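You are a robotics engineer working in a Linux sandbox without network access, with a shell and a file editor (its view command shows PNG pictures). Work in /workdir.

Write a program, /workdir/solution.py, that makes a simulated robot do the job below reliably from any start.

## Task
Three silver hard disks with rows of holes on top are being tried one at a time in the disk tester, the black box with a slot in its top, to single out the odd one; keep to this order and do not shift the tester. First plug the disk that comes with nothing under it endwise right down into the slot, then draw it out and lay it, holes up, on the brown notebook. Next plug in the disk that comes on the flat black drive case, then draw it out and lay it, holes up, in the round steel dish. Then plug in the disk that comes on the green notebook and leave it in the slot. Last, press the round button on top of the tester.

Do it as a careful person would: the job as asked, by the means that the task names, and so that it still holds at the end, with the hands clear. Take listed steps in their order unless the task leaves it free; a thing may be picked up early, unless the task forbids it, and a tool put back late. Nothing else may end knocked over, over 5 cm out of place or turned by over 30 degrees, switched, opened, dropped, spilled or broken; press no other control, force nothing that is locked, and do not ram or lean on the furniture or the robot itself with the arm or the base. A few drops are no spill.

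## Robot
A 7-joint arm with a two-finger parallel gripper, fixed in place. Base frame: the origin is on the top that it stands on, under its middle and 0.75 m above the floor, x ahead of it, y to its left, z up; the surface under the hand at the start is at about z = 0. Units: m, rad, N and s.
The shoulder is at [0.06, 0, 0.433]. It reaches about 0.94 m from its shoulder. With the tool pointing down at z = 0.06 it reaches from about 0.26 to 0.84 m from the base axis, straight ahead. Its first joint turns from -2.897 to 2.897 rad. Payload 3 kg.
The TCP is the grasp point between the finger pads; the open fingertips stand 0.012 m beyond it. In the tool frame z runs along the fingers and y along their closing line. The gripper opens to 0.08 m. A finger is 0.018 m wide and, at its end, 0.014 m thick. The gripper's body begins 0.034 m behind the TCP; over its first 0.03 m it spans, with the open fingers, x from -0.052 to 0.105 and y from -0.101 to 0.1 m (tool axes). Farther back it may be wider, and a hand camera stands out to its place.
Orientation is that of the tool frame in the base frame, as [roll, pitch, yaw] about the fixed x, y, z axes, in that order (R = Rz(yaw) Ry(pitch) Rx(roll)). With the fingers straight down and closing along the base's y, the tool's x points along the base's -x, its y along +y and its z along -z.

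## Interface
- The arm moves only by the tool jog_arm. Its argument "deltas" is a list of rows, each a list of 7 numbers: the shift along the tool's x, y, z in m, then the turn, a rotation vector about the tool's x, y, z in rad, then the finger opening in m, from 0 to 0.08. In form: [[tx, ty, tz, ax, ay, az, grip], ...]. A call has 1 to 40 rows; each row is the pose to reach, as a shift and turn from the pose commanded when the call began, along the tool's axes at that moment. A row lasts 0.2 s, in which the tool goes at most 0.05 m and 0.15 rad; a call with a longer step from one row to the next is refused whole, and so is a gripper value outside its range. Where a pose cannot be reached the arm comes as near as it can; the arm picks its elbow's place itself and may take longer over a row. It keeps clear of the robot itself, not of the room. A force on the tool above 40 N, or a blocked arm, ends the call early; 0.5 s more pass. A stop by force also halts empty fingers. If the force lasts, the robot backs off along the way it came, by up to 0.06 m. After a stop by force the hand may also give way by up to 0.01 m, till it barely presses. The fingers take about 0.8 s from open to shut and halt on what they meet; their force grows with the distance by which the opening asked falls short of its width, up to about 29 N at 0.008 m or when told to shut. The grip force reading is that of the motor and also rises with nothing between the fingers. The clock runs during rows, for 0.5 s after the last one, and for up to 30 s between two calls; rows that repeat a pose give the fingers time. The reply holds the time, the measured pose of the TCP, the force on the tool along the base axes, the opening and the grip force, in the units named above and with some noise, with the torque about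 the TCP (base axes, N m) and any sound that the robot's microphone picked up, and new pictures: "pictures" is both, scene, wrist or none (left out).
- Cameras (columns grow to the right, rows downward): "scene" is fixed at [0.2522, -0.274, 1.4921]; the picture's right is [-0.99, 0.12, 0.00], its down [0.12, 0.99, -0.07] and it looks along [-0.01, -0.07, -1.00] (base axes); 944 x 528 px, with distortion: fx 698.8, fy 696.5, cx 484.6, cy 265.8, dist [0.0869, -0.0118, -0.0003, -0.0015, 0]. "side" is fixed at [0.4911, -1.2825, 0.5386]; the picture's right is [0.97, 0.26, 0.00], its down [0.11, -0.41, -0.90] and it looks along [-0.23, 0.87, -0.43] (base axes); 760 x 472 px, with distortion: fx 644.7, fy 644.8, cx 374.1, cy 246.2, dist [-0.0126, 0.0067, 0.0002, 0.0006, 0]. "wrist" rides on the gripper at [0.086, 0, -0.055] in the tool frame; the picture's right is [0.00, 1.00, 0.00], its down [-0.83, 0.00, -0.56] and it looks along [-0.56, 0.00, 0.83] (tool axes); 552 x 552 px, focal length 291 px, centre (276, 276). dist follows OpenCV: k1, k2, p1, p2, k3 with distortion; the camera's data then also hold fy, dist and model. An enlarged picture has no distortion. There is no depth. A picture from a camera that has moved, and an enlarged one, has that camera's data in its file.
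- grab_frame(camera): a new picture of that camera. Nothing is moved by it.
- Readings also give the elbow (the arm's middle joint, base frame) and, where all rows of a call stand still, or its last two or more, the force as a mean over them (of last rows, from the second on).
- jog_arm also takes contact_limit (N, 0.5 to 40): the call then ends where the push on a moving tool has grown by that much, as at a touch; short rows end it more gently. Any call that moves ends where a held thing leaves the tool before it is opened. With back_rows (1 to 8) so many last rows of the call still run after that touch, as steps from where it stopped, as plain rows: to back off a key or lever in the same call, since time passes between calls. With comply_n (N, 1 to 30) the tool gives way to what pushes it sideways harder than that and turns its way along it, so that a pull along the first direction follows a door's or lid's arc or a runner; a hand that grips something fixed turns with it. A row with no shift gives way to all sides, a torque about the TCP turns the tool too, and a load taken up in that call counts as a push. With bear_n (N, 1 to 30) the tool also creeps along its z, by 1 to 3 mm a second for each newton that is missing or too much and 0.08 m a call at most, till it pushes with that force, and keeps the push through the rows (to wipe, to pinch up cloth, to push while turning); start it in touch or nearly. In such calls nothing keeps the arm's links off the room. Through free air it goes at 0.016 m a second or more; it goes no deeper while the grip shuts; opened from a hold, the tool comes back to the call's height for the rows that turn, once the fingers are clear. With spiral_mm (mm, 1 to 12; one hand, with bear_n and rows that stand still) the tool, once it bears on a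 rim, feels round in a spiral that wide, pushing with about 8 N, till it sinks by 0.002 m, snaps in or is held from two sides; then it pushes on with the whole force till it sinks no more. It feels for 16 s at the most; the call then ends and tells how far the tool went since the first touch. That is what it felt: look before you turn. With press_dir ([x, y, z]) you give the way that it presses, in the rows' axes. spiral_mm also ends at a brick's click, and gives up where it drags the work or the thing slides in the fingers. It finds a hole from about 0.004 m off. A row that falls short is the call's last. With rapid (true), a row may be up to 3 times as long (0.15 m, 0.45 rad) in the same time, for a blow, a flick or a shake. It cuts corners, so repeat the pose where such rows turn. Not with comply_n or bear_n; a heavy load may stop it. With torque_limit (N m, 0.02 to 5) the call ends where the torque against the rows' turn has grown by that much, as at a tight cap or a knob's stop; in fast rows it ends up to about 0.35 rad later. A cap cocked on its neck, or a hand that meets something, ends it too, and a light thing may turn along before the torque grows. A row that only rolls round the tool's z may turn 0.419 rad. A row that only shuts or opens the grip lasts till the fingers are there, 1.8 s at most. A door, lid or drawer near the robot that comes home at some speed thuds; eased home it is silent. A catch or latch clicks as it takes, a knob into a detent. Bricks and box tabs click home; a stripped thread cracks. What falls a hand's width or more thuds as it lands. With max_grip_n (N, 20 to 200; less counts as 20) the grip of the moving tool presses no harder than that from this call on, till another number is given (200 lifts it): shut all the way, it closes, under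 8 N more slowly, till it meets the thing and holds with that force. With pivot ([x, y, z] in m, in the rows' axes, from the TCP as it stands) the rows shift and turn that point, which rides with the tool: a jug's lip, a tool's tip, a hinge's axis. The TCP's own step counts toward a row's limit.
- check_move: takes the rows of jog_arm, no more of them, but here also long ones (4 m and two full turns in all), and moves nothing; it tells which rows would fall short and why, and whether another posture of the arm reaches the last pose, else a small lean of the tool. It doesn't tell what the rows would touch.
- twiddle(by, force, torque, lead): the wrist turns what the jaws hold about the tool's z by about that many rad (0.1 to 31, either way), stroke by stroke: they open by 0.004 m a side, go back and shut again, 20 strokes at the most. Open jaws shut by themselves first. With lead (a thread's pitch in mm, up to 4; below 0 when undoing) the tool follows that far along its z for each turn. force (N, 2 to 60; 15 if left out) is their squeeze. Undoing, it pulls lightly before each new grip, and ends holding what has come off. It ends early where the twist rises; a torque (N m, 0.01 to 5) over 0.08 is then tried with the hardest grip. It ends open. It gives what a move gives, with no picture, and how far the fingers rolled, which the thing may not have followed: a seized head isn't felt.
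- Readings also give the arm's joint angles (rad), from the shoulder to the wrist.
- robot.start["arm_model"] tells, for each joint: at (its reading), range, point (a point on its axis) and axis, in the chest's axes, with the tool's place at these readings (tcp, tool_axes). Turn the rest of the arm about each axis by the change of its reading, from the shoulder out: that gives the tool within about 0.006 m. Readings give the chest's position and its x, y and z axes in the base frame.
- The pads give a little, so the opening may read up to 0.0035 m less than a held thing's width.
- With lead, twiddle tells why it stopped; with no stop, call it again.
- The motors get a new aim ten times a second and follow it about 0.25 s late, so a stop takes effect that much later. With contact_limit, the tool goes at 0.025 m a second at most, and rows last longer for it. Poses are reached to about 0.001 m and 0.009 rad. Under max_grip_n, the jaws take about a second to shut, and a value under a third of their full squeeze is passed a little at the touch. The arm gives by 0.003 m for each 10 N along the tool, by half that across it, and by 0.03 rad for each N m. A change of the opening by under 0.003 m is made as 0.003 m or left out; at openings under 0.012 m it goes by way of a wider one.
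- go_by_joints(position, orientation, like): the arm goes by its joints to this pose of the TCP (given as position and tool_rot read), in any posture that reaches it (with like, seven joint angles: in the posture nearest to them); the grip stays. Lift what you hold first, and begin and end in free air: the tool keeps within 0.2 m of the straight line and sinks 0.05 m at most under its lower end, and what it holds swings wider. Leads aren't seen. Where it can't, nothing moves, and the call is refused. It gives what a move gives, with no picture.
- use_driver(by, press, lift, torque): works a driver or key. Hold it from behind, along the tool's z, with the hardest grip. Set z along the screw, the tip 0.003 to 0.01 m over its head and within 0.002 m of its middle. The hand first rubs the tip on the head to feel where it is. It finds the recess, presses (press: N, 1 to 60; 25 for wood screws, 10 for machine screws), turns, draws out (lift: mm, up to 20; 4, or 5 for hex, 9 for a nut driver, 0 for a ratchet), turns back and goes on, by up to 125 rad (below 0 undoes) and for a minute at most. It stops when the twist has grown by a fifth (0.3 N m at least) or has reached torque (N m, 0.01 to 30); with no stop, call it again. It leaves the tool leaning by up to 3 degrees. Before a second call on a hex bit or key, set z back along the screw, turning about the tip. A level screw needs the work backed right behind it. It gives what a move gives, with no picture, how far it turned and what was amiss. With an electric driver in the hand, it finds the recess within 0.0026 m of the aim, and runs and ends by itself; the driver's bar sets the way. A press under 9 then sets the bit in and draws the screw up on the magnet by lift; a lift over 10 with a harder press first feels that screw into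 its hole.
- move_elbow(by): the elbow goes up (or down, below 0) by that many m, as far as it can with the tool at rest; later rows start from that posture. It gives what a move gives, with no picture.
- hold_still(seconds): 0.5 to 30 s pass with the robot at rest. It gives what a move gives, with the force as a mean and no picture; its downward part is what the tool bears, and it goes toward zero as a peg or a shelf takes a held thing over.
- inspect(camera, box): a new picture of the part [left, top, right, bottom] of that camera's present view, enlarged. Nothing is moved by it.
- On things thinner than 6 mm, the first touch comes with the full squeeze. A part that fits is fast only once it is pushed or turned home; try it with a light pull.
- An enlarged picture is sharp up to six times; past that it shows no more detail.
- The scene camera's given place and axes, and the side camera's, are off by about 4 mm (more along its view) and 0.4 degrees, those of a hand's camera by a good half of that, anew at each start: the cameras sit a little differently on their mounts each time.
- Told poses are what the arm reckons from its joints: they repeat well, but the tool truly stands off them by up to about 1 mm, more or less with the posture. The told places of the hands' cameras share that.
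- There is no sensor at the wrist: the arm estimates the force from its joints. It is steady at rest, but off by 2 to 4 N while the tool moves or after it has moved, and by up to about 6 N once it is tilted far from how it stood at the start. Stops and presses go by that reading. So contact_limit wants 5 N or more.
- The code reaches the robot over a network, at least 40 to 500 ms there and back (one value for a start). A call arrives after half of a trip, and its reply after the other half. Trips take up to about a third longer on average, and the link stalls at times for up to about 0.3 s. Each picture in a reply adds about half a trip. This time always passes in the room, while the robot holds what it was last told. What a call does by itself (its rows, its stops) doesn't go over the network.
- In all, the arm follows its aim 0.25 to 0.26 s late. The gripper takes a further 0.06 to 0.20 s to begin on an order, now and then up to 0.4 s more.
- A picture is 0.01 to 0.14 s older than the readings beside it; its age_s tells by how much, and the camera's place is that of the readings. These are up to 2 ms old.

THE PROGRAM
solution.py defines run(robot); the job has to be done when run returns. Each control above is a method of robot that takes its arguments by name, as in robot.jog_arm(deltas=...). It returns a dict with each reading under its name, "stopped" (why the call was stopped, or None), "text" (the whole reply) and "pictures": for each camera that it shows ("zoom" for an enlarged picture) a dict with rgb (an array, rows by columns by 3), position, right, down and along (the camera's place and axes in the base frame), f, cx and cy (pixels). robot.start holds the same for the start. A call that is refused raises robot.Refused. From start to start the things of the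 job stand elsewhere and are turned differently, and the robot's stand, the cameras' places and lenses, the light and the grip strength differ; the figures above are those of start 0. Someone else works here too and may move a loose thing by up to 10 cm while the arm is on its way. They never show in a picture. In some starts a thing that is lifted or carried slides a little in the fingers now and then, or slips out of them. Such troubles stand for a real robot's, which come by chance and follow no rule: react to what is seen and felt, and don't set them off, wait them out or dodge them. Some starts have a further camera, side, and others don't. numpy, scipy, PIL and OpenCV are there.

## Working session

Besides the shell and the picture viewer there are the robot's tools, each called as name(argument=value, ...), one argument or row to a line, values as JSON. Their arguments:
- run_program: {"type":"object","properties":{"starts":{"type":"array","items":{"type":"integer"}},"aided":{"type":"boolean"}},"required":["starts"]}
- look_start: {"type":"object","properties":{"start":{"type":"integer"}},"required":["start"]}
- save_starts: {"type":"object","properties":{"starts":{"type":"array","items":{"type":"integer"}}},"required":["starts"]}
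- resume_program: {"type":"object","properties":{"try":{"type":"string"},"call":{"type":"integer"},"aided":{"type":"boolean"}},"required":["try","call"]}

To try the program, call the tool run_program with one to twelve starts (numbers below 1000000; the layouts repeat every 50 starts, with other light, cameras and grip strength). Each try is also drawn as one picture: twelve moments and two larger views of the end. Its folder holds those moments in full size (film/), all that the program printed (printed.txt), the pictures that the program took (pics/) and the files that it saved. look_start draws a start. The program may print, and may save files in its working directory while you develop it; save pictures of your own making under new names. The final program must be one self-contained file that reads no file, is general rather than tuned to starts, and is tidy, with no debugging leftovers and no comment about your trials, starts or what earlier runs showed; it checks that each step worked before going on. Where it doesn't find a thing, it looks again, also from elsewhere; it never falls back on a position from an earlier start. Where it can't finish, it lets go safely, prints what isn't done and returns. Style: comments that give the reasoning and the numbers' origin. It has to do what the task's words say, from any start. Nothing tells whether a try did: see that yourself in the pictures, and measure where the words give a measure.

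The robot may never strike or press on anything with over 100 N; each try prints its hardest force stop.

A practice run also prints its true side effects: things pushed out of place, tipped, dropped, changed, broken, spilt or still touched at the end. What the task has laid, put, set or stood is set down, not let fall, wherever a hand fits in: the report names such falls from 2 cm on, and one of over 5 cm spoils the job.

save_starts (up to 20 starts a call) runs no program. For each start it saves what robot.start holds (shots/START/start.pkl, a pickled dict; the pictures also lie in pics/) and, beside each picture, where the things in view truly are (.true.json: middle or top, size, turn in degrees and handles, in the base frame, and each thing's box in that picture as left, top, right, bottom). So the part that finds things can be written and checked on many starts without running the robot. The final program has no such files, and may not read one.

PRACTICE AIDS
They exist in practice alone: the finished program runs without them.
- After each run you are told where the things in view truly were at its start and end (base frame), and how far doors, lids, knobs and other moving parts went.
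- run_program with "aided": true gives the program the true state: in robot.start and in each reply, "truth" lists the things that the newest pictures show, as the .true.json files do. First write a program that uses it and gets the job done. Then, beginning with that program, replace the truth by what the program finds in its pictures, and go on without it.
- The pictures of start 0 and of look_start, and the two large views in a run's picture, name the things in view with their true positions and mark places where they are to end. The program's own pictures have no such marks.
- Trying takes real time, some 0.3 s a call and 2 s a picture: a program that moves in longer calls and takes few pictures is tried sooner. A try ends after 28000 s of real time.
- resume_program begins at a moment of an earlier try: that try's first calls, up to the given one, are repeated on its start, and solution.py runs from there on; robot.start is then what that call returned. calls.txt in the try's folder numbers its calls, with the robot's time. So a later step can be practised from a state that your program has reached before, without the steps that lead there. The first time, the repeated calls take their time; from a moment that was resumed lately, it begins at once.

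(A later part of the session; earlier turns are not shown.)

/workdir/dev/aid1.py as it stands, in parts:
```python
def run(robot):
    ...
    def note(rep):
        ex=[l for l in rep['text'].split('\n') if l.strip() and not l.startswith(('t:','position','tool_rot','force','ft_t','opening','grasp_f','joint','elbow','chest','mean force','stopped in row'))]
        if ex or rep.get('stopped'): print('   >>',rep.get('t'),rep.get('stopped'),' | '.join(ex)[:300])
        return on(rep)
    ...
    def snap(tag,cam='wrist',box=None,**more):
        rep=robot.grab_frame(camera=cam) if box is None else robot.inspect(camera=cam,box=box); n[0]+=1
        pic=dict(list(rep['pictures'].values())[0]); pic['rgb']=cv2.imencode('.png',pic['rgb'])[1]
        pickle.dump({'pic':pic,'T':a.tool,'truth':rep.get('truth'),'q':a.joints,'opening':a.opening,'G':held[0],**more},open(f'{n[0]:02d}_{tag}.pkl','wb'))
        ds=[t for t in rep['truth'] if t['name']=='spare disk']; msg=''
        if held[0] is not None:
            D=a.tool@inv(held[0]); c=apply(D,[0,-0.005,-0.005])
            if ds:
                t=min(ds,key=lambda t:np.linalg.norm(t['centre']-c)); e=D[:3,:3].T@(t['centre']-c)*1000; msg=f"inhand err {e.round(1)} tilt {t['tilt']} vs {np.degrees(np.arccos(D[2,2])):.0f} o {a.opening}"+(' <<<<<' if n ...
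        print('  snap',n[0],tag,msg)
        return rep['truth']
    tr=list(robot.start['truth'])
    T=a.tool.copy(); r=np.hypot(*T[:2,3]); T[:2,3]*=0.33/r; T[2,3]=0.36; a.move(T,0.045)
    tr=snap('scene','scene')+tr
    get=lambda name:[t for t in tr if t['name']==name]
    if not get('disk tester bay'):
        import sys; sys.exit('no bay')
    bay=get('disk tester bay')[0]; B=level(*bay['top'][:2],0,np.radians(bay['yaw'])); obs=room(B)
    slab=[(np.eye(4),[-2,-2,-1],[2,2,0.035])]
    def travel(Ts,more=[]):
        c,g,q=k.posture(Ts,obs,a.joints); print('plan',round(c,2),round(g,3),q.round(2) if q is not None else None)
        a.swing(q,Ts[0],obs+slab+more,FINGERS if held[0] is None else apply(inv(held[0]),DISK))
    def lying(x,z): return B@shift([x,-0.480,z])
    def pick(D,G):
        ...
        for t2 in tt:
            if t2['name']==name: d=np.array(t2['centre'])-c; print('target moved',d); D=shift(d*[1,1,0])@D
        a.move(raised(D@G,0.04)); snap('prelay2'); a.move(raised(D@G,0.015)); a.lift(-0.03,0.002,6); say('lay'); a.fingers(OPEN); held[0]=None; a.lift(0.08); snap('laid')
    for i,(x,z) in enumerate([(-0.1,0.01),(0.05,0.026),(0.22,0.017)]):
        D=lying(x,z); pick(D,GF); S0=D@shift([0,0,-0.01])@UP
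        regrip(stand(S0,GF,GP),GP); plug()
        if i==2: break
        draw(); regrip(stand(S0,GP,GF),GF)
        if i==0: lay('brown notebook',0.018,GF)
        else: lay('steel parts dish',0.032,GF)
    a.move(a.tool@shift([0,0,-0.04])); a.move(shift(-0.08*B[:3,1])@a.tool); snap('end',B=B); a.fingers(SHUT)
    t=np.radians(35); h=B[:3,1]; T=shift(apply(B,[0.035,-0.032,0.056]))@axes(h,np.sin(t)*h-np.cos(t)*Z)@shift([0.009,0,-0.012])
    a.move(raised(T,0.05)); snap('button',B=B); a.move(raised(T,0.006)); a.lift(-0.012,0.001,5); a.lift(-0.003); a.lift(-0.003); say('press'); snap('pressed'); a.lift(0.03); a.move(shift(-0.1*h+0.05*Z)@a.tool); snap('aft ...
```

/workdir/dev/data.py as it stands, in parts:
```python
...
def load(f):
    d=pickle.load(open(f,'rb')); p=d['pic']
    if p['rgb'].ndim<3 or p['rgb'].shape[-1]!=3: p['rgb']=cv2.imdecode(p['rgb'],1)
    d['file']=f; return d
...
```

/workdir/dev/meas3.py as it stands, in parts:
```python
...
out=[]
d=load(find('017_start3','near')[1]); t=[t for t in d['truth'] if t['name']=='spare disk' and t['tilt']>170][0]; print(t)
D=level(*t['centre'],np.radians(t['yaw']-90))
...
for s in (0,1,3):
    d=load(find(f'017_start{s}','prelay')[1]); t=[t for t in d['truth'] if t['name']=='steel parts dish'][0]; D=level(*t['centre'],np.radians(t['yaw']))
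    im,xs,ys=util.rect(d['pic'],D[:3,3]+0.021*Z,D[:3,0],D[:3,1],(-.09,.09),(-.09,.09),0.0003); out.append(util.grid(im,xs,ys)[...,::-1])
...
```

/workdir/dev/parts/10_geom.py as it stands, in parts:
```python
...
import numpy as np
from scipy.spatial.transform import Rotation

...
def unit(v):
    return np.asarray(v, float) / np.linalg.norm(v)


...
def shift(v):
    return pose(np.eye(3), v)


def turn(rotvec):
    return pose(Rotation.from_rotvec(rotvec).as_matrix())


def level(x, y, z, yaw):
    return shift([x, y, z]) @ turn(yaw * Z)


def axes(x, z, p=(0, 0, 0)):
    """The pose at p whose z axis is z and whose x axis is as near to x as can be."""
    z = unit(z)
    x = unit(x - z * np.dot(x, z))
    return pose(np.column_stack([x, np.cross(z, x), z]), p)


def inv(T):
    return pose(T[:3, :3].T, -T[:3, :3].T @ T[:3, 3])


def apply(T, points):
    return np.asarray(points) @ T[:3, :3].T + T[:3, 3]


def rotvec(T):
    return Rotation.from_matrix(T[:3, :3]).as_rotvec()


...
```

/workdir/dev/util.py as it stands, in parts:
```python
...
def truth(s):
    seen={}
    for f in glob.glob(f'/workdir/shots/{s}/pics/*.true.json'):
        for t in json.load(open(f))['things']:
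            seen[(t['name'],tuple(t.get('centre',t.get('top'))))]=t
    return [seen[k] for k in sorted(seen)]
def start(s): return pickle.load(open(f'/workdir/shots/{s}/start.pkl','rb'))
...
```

View /tmp/m.png

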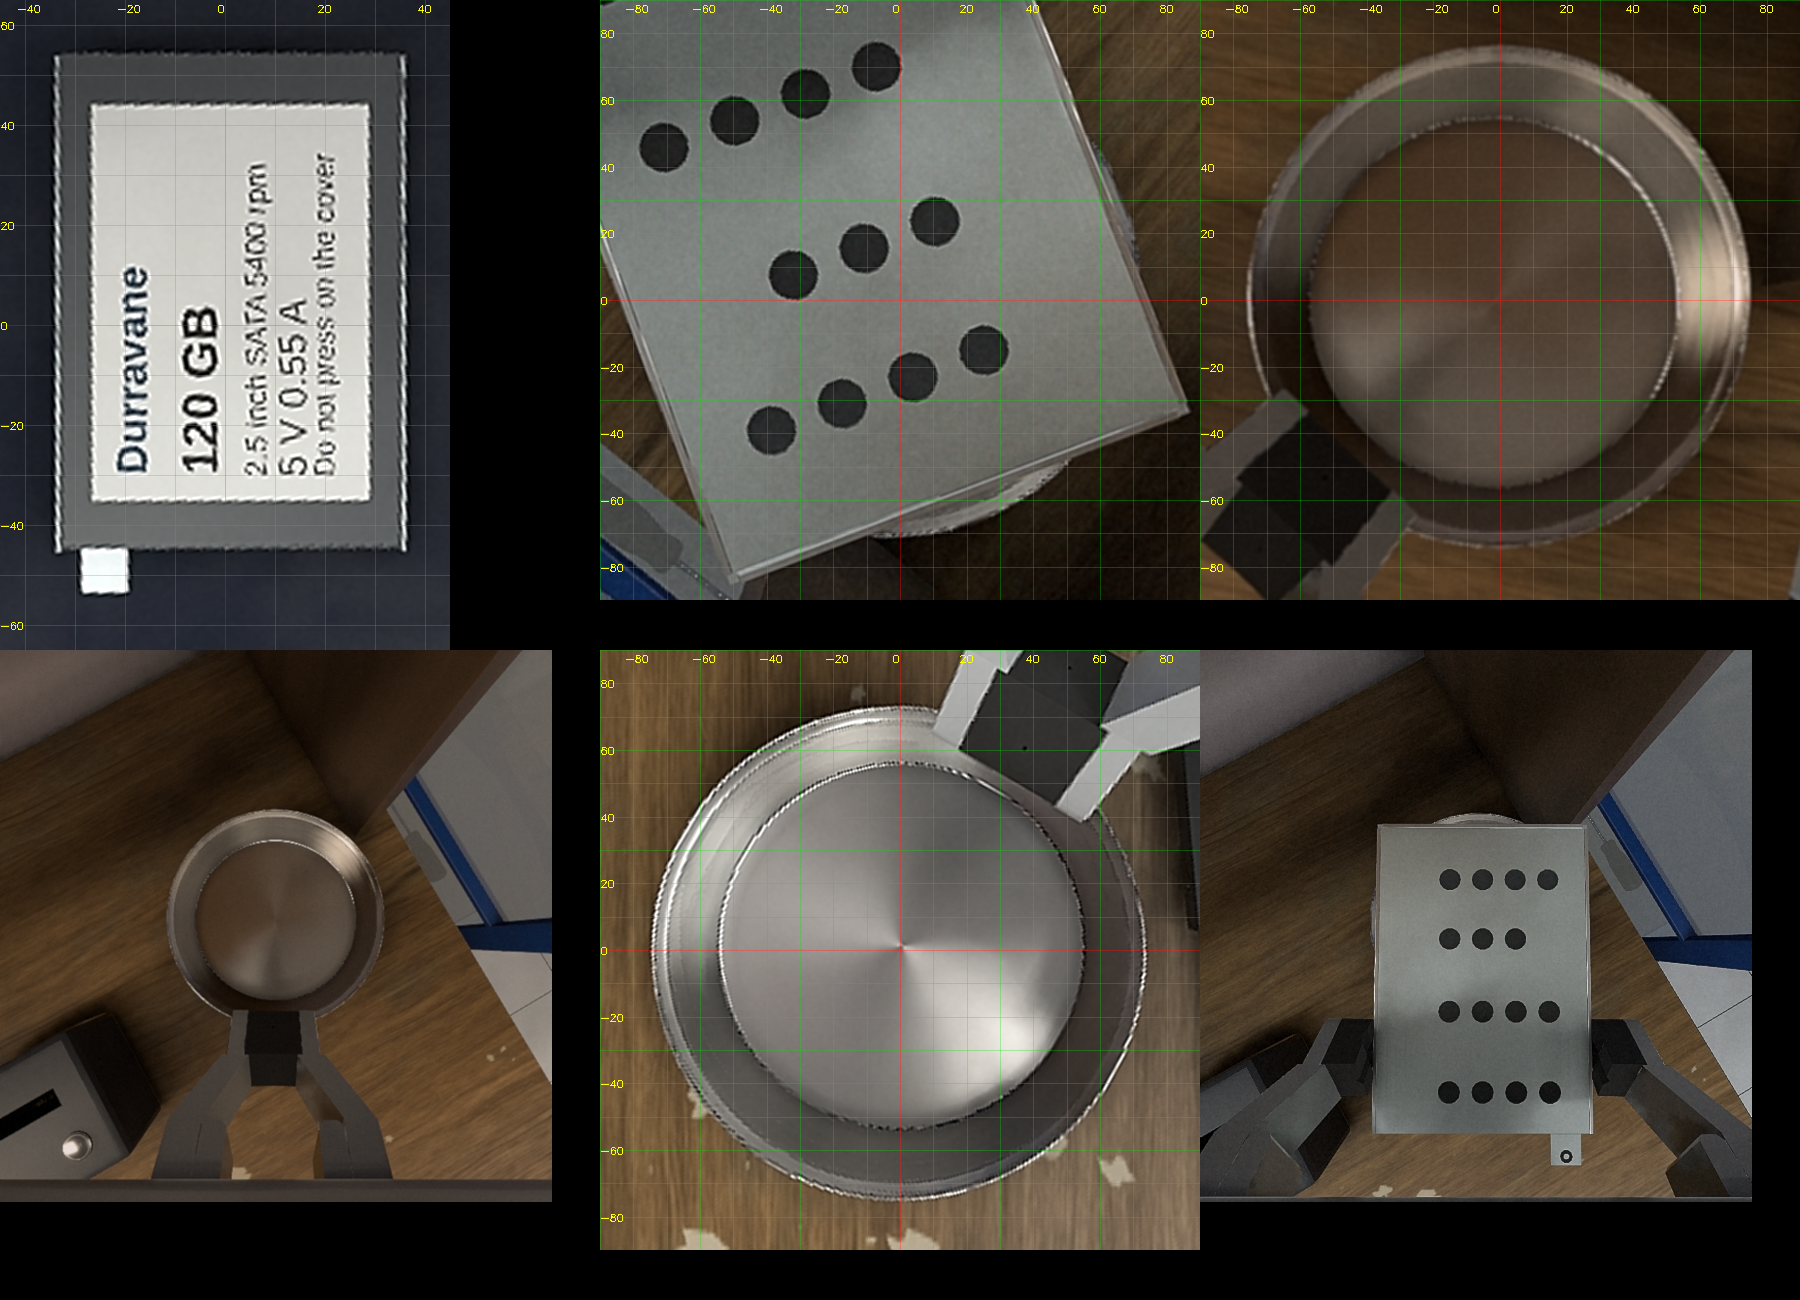

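```bash
cd /workdir/dev/parts; cat > 30_shapes.py <<'EOF'
# ---------------------------------------------------------------- what the things look like
# An outline is a table of edge samples: point, tangent, normal of the face that carries the edge
# (it is seen only from that side), and shade: 1 if the inside is brighter, -1 if darker, 0 if either.
# All sizes are measured in rectified close-ups of the things.

def edge_path(face, corners, shade=0, step=0.004):
    """Samples along a polyline that runs anticlockwise round an area in the plane z = 0 of face."""
    corners = apply(face, [[x, y, 0] for x, y in corners])
    rows = []
    for a, b in zip(corners, corners[1:]):
        count = max(1, round(np.linalg.norm(b - a) / step))
        rows += [[*(a + (b - a) * (k + 0.5) / count), *unit(b - a), *face[:3, 2], shade] for k in range(count)]
    return np.array(rows)


def edge_rect(face, half_x, half_y, shade=0, step=0.004):
    signs = [(-1, -1), (1, -1), (1, 1), (-1, 1), (-1, -1)]
    return edge_path(face, [(i * half_x, j * half_y) for i, j in signs], shade, step)


def edge_ring(face, radius, count, shade=0):
    angles = (np.arange(count + 1) + 0.5) * 2 * np.pi / count
    radius /= np.cos(np.pi / count)  # the samples are the middles of the polygon's sides
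    return edge_path(face, radius * np.column_stack([np.cos(angles), np.sin(angles)]), shade, step=1)


# The disk's frame: origin in the middle of the face with the holes, z out of that face, y toward
# the connector. The body is 72 x 102 x 10 mm; a small tab sticks out at the other end.
THICK, HALF_LENGTH = 0.010, 0.051
DISK_BOX = [-0.036, -0.061, -THICK], [0.036, HALF_LENGTH, 0]
HOLES = np.array([[x, y, 0] for y in (0.032, 0.012, -0.012, -0.038) for x in (-0.011, 0, 0.011, 0.022)
                  if (x, y) != (0.022, 0.012)])
UNDERSIDE = axes(-X, -Z, -THICK * Z)
DISK = np.vstack([edge_ring(shift(hole), 0.0035, 8, -1) for hole in HOLES] + [
    edge_rect(np.eye(4), 0.036, HALF_LENGTH),
    edge_path(np.eye(4), [(0.022, -0.052), (0.022, -0.061), (0.032, -0.061), (0.032, -0.052)], 0, 0.003),
    edge_rect(axes(X, -Y, [0, -HALF_LENGTH, -THICK / 2]), 0.036, THICK / 2),
    edge_rect(UNDERSIDE, 0.036, HALF_LENGTH - 0.0005),
    edge_rect(UNDERSIDE, 0.0283, 0.0405, 1, 0.003),  # the white label
    edge_path(axes(-X, -Z), [(-0.032, -0.052), (-0.032, -0.061), (-0.022, -0.061), (-0.022, -0.052)], 1, 0.0015)])
# How a disk can rest on a level surface, as its pose over the middle of its footprint.
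HOLES_UP = shift(THICK * Z)
HOLES_DOWN = turn(np.pi * Y)
UPRIGHT = axes(X, Y, [0, THICK / 2, HALF_LENGTH])

# The tester's frame: origin on the bench under the slot's middle, x along the slot, y away from the button.
TESTER_TOP, SLOT_FLOOR = 0.055, 0.020
TESTER_BOX = [-0.06, -0.055, 0], [0.06, 0.035, TESTER_TOP]
BUTTON = np.array([0.035, -0.032, 0.056])
TESTER = np.vstack([edge_rect(shift(TESTER_TOP * Z), 0.0375, 0.006, -1, 0.002),
                    edge_rect(shift([0, -0.01, TESTER_TOP - 0.001]), 0.0595, 0.0445, 0, 0.006),
                    edge_ring(shift(BUTTON), 0.008, 16, 1)])

# The brown notebook has a blue stripe, 18 mm wide, across one end.
NOTEBOOK_TOP = 0.008
NOTEBOOK = np.vstack([edge_rect(shift(NOTEBOOK_TOP * Z), 0.05, 0.075),
                      edge_path(shift(NOTEBOOK_TOP * Z), [(-0.05, -0.057), (0.05, -0.057)])])

# The dish shows its rim and the edge of its floor. A level disk meets its sloping wall at DISK_SEAT.
DISH_RIM, DISH_RADIUS, DISK_SEAT = 0.042, 0.075, 0.022
DISH = np.vstack([edge_ring(shift(DISH_RIM * Z), DISH_RADIUS, 100), edge_ring(shift(0.0135 * Z), 0.0635, 60)])


EOF
cat > 40_view.py <<'EOF'
# ---------------------------------------------------------------- seeing

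class View:
    """One picture and its camera; finds outlines in it."""

    def __init__(self, picture, mount=np.eye(4)):
        self.told = axes(np.array(picture["right"]), picture["along"], picture["position"])
        self.camera = self.told @ mount
        self.focal = np.array([picture["f"], picture.get("fy", picture["f"])])
        self.centre = np.array([picture["cx"], picture["cy"]]) - 0.5
        self.lens = picture.get("dist")
        self.rgb = picture["rgb"]
        self.free = np.ones(self.rgb.shape[:2], np.uint8)
        # On a log scale an edge is equally strong in light and in shade; the 12 tames the grain in black.
        self.light = np.log(self.rgb.astype(np.float32) + 12)
        self.slope_x, self.slope_y = self.slopes(self.light, 1.0)
        self.grain = self.directions(self.slope_x, self.slope_y)

    @staticmethod
    def slopes(image, blur):
        image = cv2.GaussianBlur(image, (0, 0), blur)
        return cv2.Sobel(image, cv2.CV_32F, 1, 0) / 8, cv2.Sobel(image, cv2.CV_32F, 0, 1) / 8

    @staticmethod
    def directions(slope_x, slope_y):
        """The edge normal at twice its angle, so that its sign drops out; of length 1 at any clear edge."""
        doubled = ((slope_x + 1j * slope_y) ** 2).mean(2)
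        return doubled / ((slope_x ** 2 + slope_y ** 2).mean(2) + 0.025 ** 2)

    def pixels(self, points):
        local = (points - self.camera[:3, 3]) @ self.camera[:3, :3]
        depth = np.maximum(local[..., 2], 1e-3)
        x, y = local[..., 0] / depth, local[..., 1] / depth
        if self.lens is not None:
            k1, k2, p1, p2, k3 = self.lens
            r2 = np.minimum(x * x + y * y, 1.5)  # farther out the polynomial would fold back into the picture
            gain = 1 + k1 * r2 + k2 * r2 ** 2 + k3 * r2 ** 3
            x, y = (x * gain + 2 * p1 * x * y + p2 * (r2 + 2 * x * x), y * gain + p1 * (r2 + 2 * y * y) + 2 * p2 * x * y)
        return np.clip(np.stack([x, y], -1) * self.focal + self.centre, -2e4, 2e4)

    @staticmethod
    def sample(image, pixels):
        pixels = np.atleast_2d(pixels).astype(np.float32)
        return cv2.remap(image, pixels if pixels.ndim == 3 else pixels[None], None, cv2.INTER_LINEAR)

    def hide(self, points):
        """Leave out the part of the picture that a convex body with these corners covers."""
        cv2.fillConvexPoly(self.free, cv2.convexHull(self.pixels(points).astype(np.int32)), 0)

    def scale(self, point):
        """Pixels per metre at a point."""
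        return self.focal[0] / max((point - self.camera[:3, 3]) @ self.camera[:3, 2], 0.02)

    def facing(self, outline, T, floor=-1.0):
        """The samples above floor whose face is turned toward the camera."""
        points = apply(T, outline[:, :3])
        sight = self.camera[:3, 3] - points
        cosine = (sight * (outline[:, 6:9] @ T[:3, :3].T)).sum(1) / np.linalg.norm(sight, axis=1)
        return outline[(cosine > 0.07) & (points[:, 2] > floor)]

    def trace(self, outline, poses):
        """Pixels and inward unit normals (as complex numbers) of the samples, for one pose or a stack."""
        R, p = poses[..., :3, :3].swapaxes(-1, -2), poses[..., None, :3, 3]
        pixels = self.pixels(outline[:, :3] @ R + p)
        ahead = self.pixels((outline[:, :3] + 1e-4 * outline[:, 3:6]) @ R + p) - pixels
        normal = ahead[..., 1] - 1j * ahead[..., 0]
        return pixels, normal / (np.abs(normal) + 1e-9)

    def edges(self, outline, T, reach):
        """For each sample the nearest strong edge across it: pixel, normal, offset, weight (0 to 1), in view."""
        pixels, normal = self.trace(outline, T)
        normal = np.column_stack([normal.real, normal.imag])
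        offsets = np.arange(-int(2 * reach) - 1, int(2 * reach) + 2) / 2
        line = pixels[:, None] + offsets[:, None] * normal[:, None]
        gx, gy = self.sample(self.slope_x, line), self.sample(self.slope_y, line)
        across = gx * normal[:, :1, None] + gy * normal[:, 1:, None]
        along = gx * normal[:, 1:, None] - gy * normal[:, :1, None]
        strength = np.sqrt((across ** 2).mean(2))
        worth = np.maximum(strength - np.sqrt((along ** 2).mean(2)), 0)
        worth[across.mean(2) * outline[:, 9:] < 0] *= 0.3  # a mirroring face can invert the shade
        before, here, after = strength[:, :-2], strength[:, 1:-1], strength[:, 2:]
        worth = worth[:, 1:-1] * ((here >= before) & (here > after))
        at = np.arange(len(outline)), (np.sqrt(worth) * np.exp(-0.7 * (offsets[1:-1] / reach) ** 2)).argmax(1)
        peak = (before - after)[at] / np.minimum((before - 2 * here + after)[at], -1e-9) / 4
        seen = self.sample(self.free, pixels)[0] > 0
        weight = seen * worth[at] ** 2 / (worth[at] ** 2 + 0.012 ** 2)
        return pixels, normal, offsets[1:-1][at[1]] + np.clip(peak, -0.5, 0.5), weight, seen

    def fit(self, outline, T, spread, floor=-1.0, start=None):
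        """Pull an outline onto the edges near it. Gives (score, pose): the score is the share of the
        outline that then lies on an edge. spread: how far off T may be, along and about its own axes."""
        now = T if start is None else start
        spread, scale = np.array(spread), self.scale(T[:3, 3])
        for metres in (0.004, 0.003, 0.002, 0.0015, 0.001, 0.001, 0.0007):
            reach = max(metres * scale, 1.5 + metres * 400)
            part = self.facing(outline, now, floor)
            if len(part) < 20:
                return 0.0, T
            pixels, normal, offset, weight, seen = self.edges(part, now, reach)
            weight = weight / (1 + (2 * offset / reach) ** 2) / (0.5 * reach) ** 2
            R = now[:3, :3].T
            points = part[:, :3] @ R + now[:3, 3]
            moves = [np.tile(a, (len(part), 1)) for a in R] + [np.cross(a, points - now[:3, 3]) for a in R]
            J = np.column_stack([((self.pixels(points + 1e-5 * m) - pixels) * normal).sum(1) / 1e-5 for m in moves])
            gone = inv(T) @ now
            gone = np.concatenate([gone[:3, 3], rotvec(gone)])
            step = np.linalg.solve(J.T @ (weight[:, None] * J) + np.diag(spread ** -2.0),
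                                   J.T @ (weight * offset) - gone / spread ** 2)
            now = now @ shift(step[:3]) @ turn(step[3:])
        tolerance = max(0.0007 * scale, 1.0)
        _, _, offset, weight, seen = self.edges(part, now, 1.5 * tolerance)
        # What is mostly hidden cannot earn a high score.
        return (weight * np.exp(-0.5 * (offset / tolerance) ** 2)).sum() / max(seen.sum(), 0.45 * len(part)), now

    def track(self, outline, T, spread, floor=-1.0, pivot=(0, 0, 0)):
        """Like fit, but from farther off: narrow a cloud of trial poses down, then fit the best of them."""
        random = np.random.default_rng(0)
        part = self.facing(outline, T, floor)
        starts, best = [T], np.zeros((1, 6))
        for share, blur in ((1.0, 0.0015), (0.35, 0.001), (0.12, 0.0006)) if len(part) else ():
            trials = best[random.integers(len(best), size=1500)] + share * np.array(spread) * random.normal(size=(1500, 6))
            poses = np.tile(np.eye(4), (len(trials), 1, 1))
            poses[:, :3, :3] = Rotation.from_rotvec(trials[:, 3:]).as_matrix()
            poses[:, :3, 3] = trials[:, :3] + pivot - poses[:, :3, :3] @ pivot
            poses = T @ poses
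            grain = np.dstack([self.grain.real, self.grain.imag]) * self.free[..., None]
            pixels, normal = self.trace(part, poses)
            found = self.sample(cv2.GaussianBlur(grain, (0, 0), max(blur * self.scale(T[:3, 3]), 0.7)), pixels)
            order = np.argsort(-((found[..., 0] - 1j * found[..., 1]) * normal ** 2).real.sum(1))
            best = trials[order[:25]]
            starts.append(poses[order[0]])
        return max((self.fit(outline, T, spread, floor, start) for start in starts), key=lambda found: found[0])

    def rectified(self, image, middle, half, cell):
        """The image as it would look from straight above if all lay in the level plane through middle."""
        ticks = np.arange(-half, half, cell)
        grid = middle + ticks[None, :, None] * X + ticks[:, None, None] * Y
        return self.sample(image, self.pixels(grid)), grid

    def search(self, outline, rest, middle, half, count, turns=48):
        """Likely poses of a thing that rests as rest says, turned any way, within half of middle.
        The edge directions in the plane of its top are correlated with those of its outline."""
        cell = 0.002
        points, tangents = apply(rest, outline[:, :3]), outline[:, 3:6] @ rest[:3, :3].T
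        upward = (outline[:, 6:9] @ rest[2, :3]) > 0.9
        height = np.median(points[upward, 2])
        top = upward & (np.abs(points[:, 2] - height) < 0.011)
        points, inward = points[top, 0] + 1j * points[top, 1], 1j * (tangents[top, 0] + 1j * tangents[top, 1])
        middle = middle + height * Z
        smooth = cv2.GaussianBlur(self.light, (0, 0), max(0.4 * cell * self.scale(middle), 0.3))
        flat, grid = self.rectified(smooth, middle, half + 0.08, cell)
        valid = cv2.erode(self.rectified(self.free, middle, half + 0.08, cell)[0], np.ones((7, 7), np.uint8))
        gx, gy = self.slopes(flat, 0.6)
        signed = (gx + 1j * gy).mean(2)
        size = (fft.next_fast_len(len(grid)),) * 2
        spectra = [fft.fft2(valid * field, size) for field in (self.directions(gx, gy), signed / (np.abs(signed) + 0.03))]
        best, best_yaw = np.full(size, -np.inf), np.zeros(size)
        for yaw in np.arange(turns) * 2 * np.pi / turns:
            at, normal = points * np.exp(1j * yaw) / cell, inward * np.exp(1j * yaw)
            product = 0
            for spectrum, values in zip(spectra, (normal ** 2, normal * outline[top, 9])):
                stamp = np.zeros(size, np.complex64)
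                np.add.at(stamp, (np.round(at.imag).astype(int), np.round(at.real).astype(int)), values)
                product = product + spectrum * fft.fft2(stamp).conj()
            score = cv2.GaussianBlur(fft.ifft2(product).real, (0, 0), 0.6)
            best_yaw[score > best] = yaw
            best = np.maximum(best, score)
        best = best[:len(grid), :len(grid)]
        best[np.abs(grid - middle).max(2) > half] = -np.inf
        poses = []
        for _ in range(count):
            i, j = np.unravel_index(best.argmax(), best.shape)
            poses.append(level(*grid[i, j] - height * Z, best_yaw[i, j]) @ rest)
            best[np.linalg.norm(grid - grid[i, j], axis=2) < 0.03] = -np.inf
        return poses

    def colour(self, points):
        """Median red, green and blue at points."""
        return np.median(self.sample(self.rgb, self.pixels(points))[0], axis=0) + 1.0


EOF
sed -i 's/^from scipy.spatial.transform import Rotation/from scipy import fft\nfrom scipy.optimize import least_squares\nfrom scipy.spatial.transform import Rotation/' 10_geom.py
cd /workdir; cat > dev/env.py <<'EOF'
import sys,glob,time; sys.path.insert(0,'/workdir/dev'); from data import *; import util
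for _f in sorted(glob.glob('/workdir/dev/parts/[0-8]*.py')): exec(compile(open(_f).read(),_f,'exec'))
np.set_printoptions(precision=2,suppress=True,linewidth=170)
def err(A,B):
    E=inv(A)@B; return np.concatenate([E[:3,3]*1000,np.degrees(rotvec(E))])
def draw(v,outline,T,im=None,col=(0,255,0)):
    im=v.rgb.copy() if im is None else im
    for u in v.pixels(apply(T,v.facing(outline,T)[:,:3])): cv2.circle(im,(int(round(u[0])),int(round(u[1]))),1,col,-1)
    return im
EOF
cat > dev/t_search.py <<'EOF'
exec(open('/workdir/dev/env.py').read())
FLATS=[0.01,0.01,0.01,0.01,0.01,0.1]
for s in range(int(sys.argv[1]),int(sys.argv[2])):
    st=util.start(s); v=View(st['pictures']['scene']); tr=util.truth(s); mid=np.array(st['position'])*[1,1,0]
    vis=[t['name'] for t in __import__('json').load(open(glob.glob(f'/workdir/shots/{s}/pics/*scene*.true.json')[0]))['things'] if 'box' in t]
    line=f'{s:2d} '; t0=time.time()
    for name,o,rest,n,turns in (('spare disk',DISK,shift(0.008*Z)@HOLES_UP,5,48),('disk tester bay',TESTER,np.eye(4),3,48),('brown notebook',NOTEBOOK,np.eye(4),3,72),('steel parts dish',DISH,np.eye(4),3,1)):
        P=[np.array(t.get('centre',t.get('top'))) for t in tr if t['name']==name]; line+=' | '+name[:6]+str(sum(name.replace(' bay','') in x and 'cord' not in x for x in vis))
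        for T in v.search(o,rest,mid,0.62,n,turns):
            sc,T=v.fit(o,T,[0.005,0.005,0.003,0.01,0.01,0.1]); d=min([np.linalg.norm((T[:3,3]-p)[:2]) for p in P] or [9])
            line+=f" {'*' if d<0.03 else ' '}{sc:.2f}"
    print(line,f'{time.time()-t0:.1f}s')
EOF
python3 dev/t_search.py 0 30
```

```text
 0  | spare 3 *0.93 *0.92 *0.79  0.47  0.37 | disk t1 *0.84  0.39  0.49 | brown 1  0.69  0.82  0.61 | steel 1 *0.64  0.41  0.31 2.7s
 1  | spare 3 *0.92 *0.72 *0.67  0.38  0.39 | disk t0 *0.76  0.46  0.42 | brown 2 *0.93  0.56  0.42 | steel 1  0.37  0.23  0.35 2.8s
 2  | spare 3 *0.92 *0.95 *0.95  0.43  0.41 | disk t1 *0.84  0.59  0.49 | brown 1 *0.96  0.75  0.67 | steel 1 *0.75  0.47  0.37 2.8s
 3  | spare 3 *0.95 *0.94 *0.90  0.40  0.36 | disk t0 *0.88  0.48  0.43 | brown 1 *0.96  0.63  0.63 | steel 1 *0.75  0.31  0.28 2.9s
 4  | spare 3 *0.93 *0.96 *0.94  0.38  0.40 | disk t0 *0.83  0.50  0.54 | brown 2 *0.96  0.65  0.62 | steel 1 *0.71  0.31  0.39 2.8s
 5  | spare 3 *0.95 *0.90  0.36 *0.46  0.37 | disk t1 *0.78  0.49  0.50 | brown 2 *0.82  0.77  0.61 | steel 1 *0.72  0.42  0.45 2.8s
 6  | spare 3 *0.90 *0.94 *0.73  0.38  0.34 | disk t1 *0.83  0.51  0.48 | brown 2  0.77  0.50  0.59 | steel 1 *0.80  0.42 *0.31 2.8s
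 7  | spare 3 *0.94 *0.92 *0.95  0.47  0.53 | disk t1 *0.78  0.44  0.55 | brown 2  0.77  0.53 *0.68 | steel 1 *0.75  0.22  0.32 2.8s
 8  | spare 3 *0.90 *0.91 *0.90  0.42  0.43 | disk t1 *0.74  0.46  0.29 | brown 2 *0.84  0.79  0.65 | steel 1 *0.80  0.26  0.31 2.8s
 9  | spare 3 *0.95 *0.95 *0.92  0.37  0.40 | disk t0 *0.82  0.48  0.45 | brown 0 *0.96  0.65  0.65 | steel 1 *0.77  0.36  0.29 2.8s
10  | spare 3 *0.96 *0.94 *0.69  0.43  0.42 | disk t0 *0.78  0.46  0.55 | brown 2 *0.95  0.79  0.78 | steel 1 *0.75  0.40  0.32 2.9s
11  | spare 3 *0.91 *0.90  0.45  0.41  0.32 | disk t0 *0.77  0.40  0.36 | brown 0 *0.96  0.51  0.59 | steel 1 *0.74  0.35  0.32 2.9s
12  | spare 3 *0.93 *0.94 *0.94  0.46  0.38 | disk t1 *0.74  0.42  0.39 | brown 2  0.77  0.53  0.65 | steel 1 *0.62  0.37  0.38 2.9s
13  | spare 3 *0.95 *0.93 *0.93  0.41  0.35 | disk t1 *0.82  0.41  0.40 | brown 1 *0.80  0.69  0.75 | steel 1 *0.81  0.53  0.38 2.8s
14  | spare 3 *0.95 *0.92 *0.95  0.40  0.40 | disk t1 *0.83  0.51  0.38 | brown 1  0.68  0.65  0.59 | steel 1 *0.69  0.53  0.33 2.8s
15  | spare 3 *0.95 *0.93 *0.94  0.55  0.43 | disk t0 *0.76  0.50  0.62 | brown 2 *0.84  0.74  0.60 | steel 1 *0.74  0.37  0.39 2.8s
16  | spare 3 *0.94 *0.93 *0.93  0.39  0.47 | disk t0 *0.81  0.47  0.38 | brown 1 *0.96  0.65  0.64 | steel 1 *0.71  0.27  0.39 2.8s
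17  | spare 3 *0.90 *0.94 *0.94  0.42  0.44 | disk t1 *0.76  0.57  0.50 | brown 1  0.72 *0.81  0.70 | steel 1 *0.78  0.48  0.39 2.8s
18  | spare 3 *0.96 *0.96 *0.93  0.41  0.40 | disk t0 *0.81  0.50  0.51 | brown 1 *0.93  0.69  0.56 | steel 1 *0.76  0.34  0.42 2.8s
19  | spare 3 *0.92 *0.92 *0.89  0.40  0.40 | disk t0 *0.69  0.58  0.50 | brown 2 *0.93  0.58  0.68 | steel 1  0.49  0.27  0.32 2.8s
20  | spare 3 *0.94 *0.91 *0.58  0.39  0.45 | disk t1 *0.77  0.48  0.53 | brown 1  0.74  0.68  0.66 | steel 1 *0.79  0.38  0.31 2.7s
21  | spare 3 *0.92 *0.94 *0.81  0.37  0.39 | disk t0 *0.82  0.45  0.55 | brown 2 *0.96  0.65  0.62 | steel 1 *0.74  0.27  0.35 2.8s
22  | spare 3 *0.95 *0.91 *0.81  0.40  0.42 | disk t0 *0.85  0.45  0.53 | brown 2 *0.96  0.70  0.65 | steel 1 *0.77  0.36  0.37 2.7s
23  | spare 3 *0.95 *0.95 *0.94  0.45  0.37 | disk t1 *0.69  0.53  0.61 | brown 1 *0.82  0.79  0.41 | steel 1 *0.55  0.35  0.33 2.8s
24  | spare 3 *0.92 *0.91 *0.90  0.39  0.34 | disk t0 *0.83  0.48  0.47 | brown 2 *0.95  0.59  0.57 | steel 1 *0.68  0.30  0.24 2.7s
25  | spare 3 *0.94 *0.93 *0.90  0.60  0.43 | disk t0 *0.77  0.60  0.57 | brown 1 *0.90  0.72  0.65 | steel 1  0.64 *0.73  0.31 2.7s
26  | spare 3 *0.92 *0.93 *0.92  0.65  0.45 | disk t1 *0.69  0.63  0.59 | brown 1  0.71  0.50 *0.66 | steel 1 *0.74  0.38  0.40 2.7s
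27  | spare 3 *0.93 *0.75  0.44  0.46  0.28 | disk t0 *0.74  0.62  0.46 | brown 2 *0.95  0.68  0.63 | steel 1 *0.72  0.34  0.35 2.7s
28  | spare 3 *0.90 *0.92 *0.93  0.44  0.39 | disk t0 *0.71  0.54  0.45 | brown 1 *0.96  0.74  0.54 | steel 1 *0.76  0.39  0.37 2.6s
29  | spare 3 *0.92 *0.93 *0.93  0.40  0.39 | disk t1 *0.70  0.55  0.55 | brown 1  0.73  0.48  0.66 | steel 1  0.39 *0.38  0.32 2.6s
```

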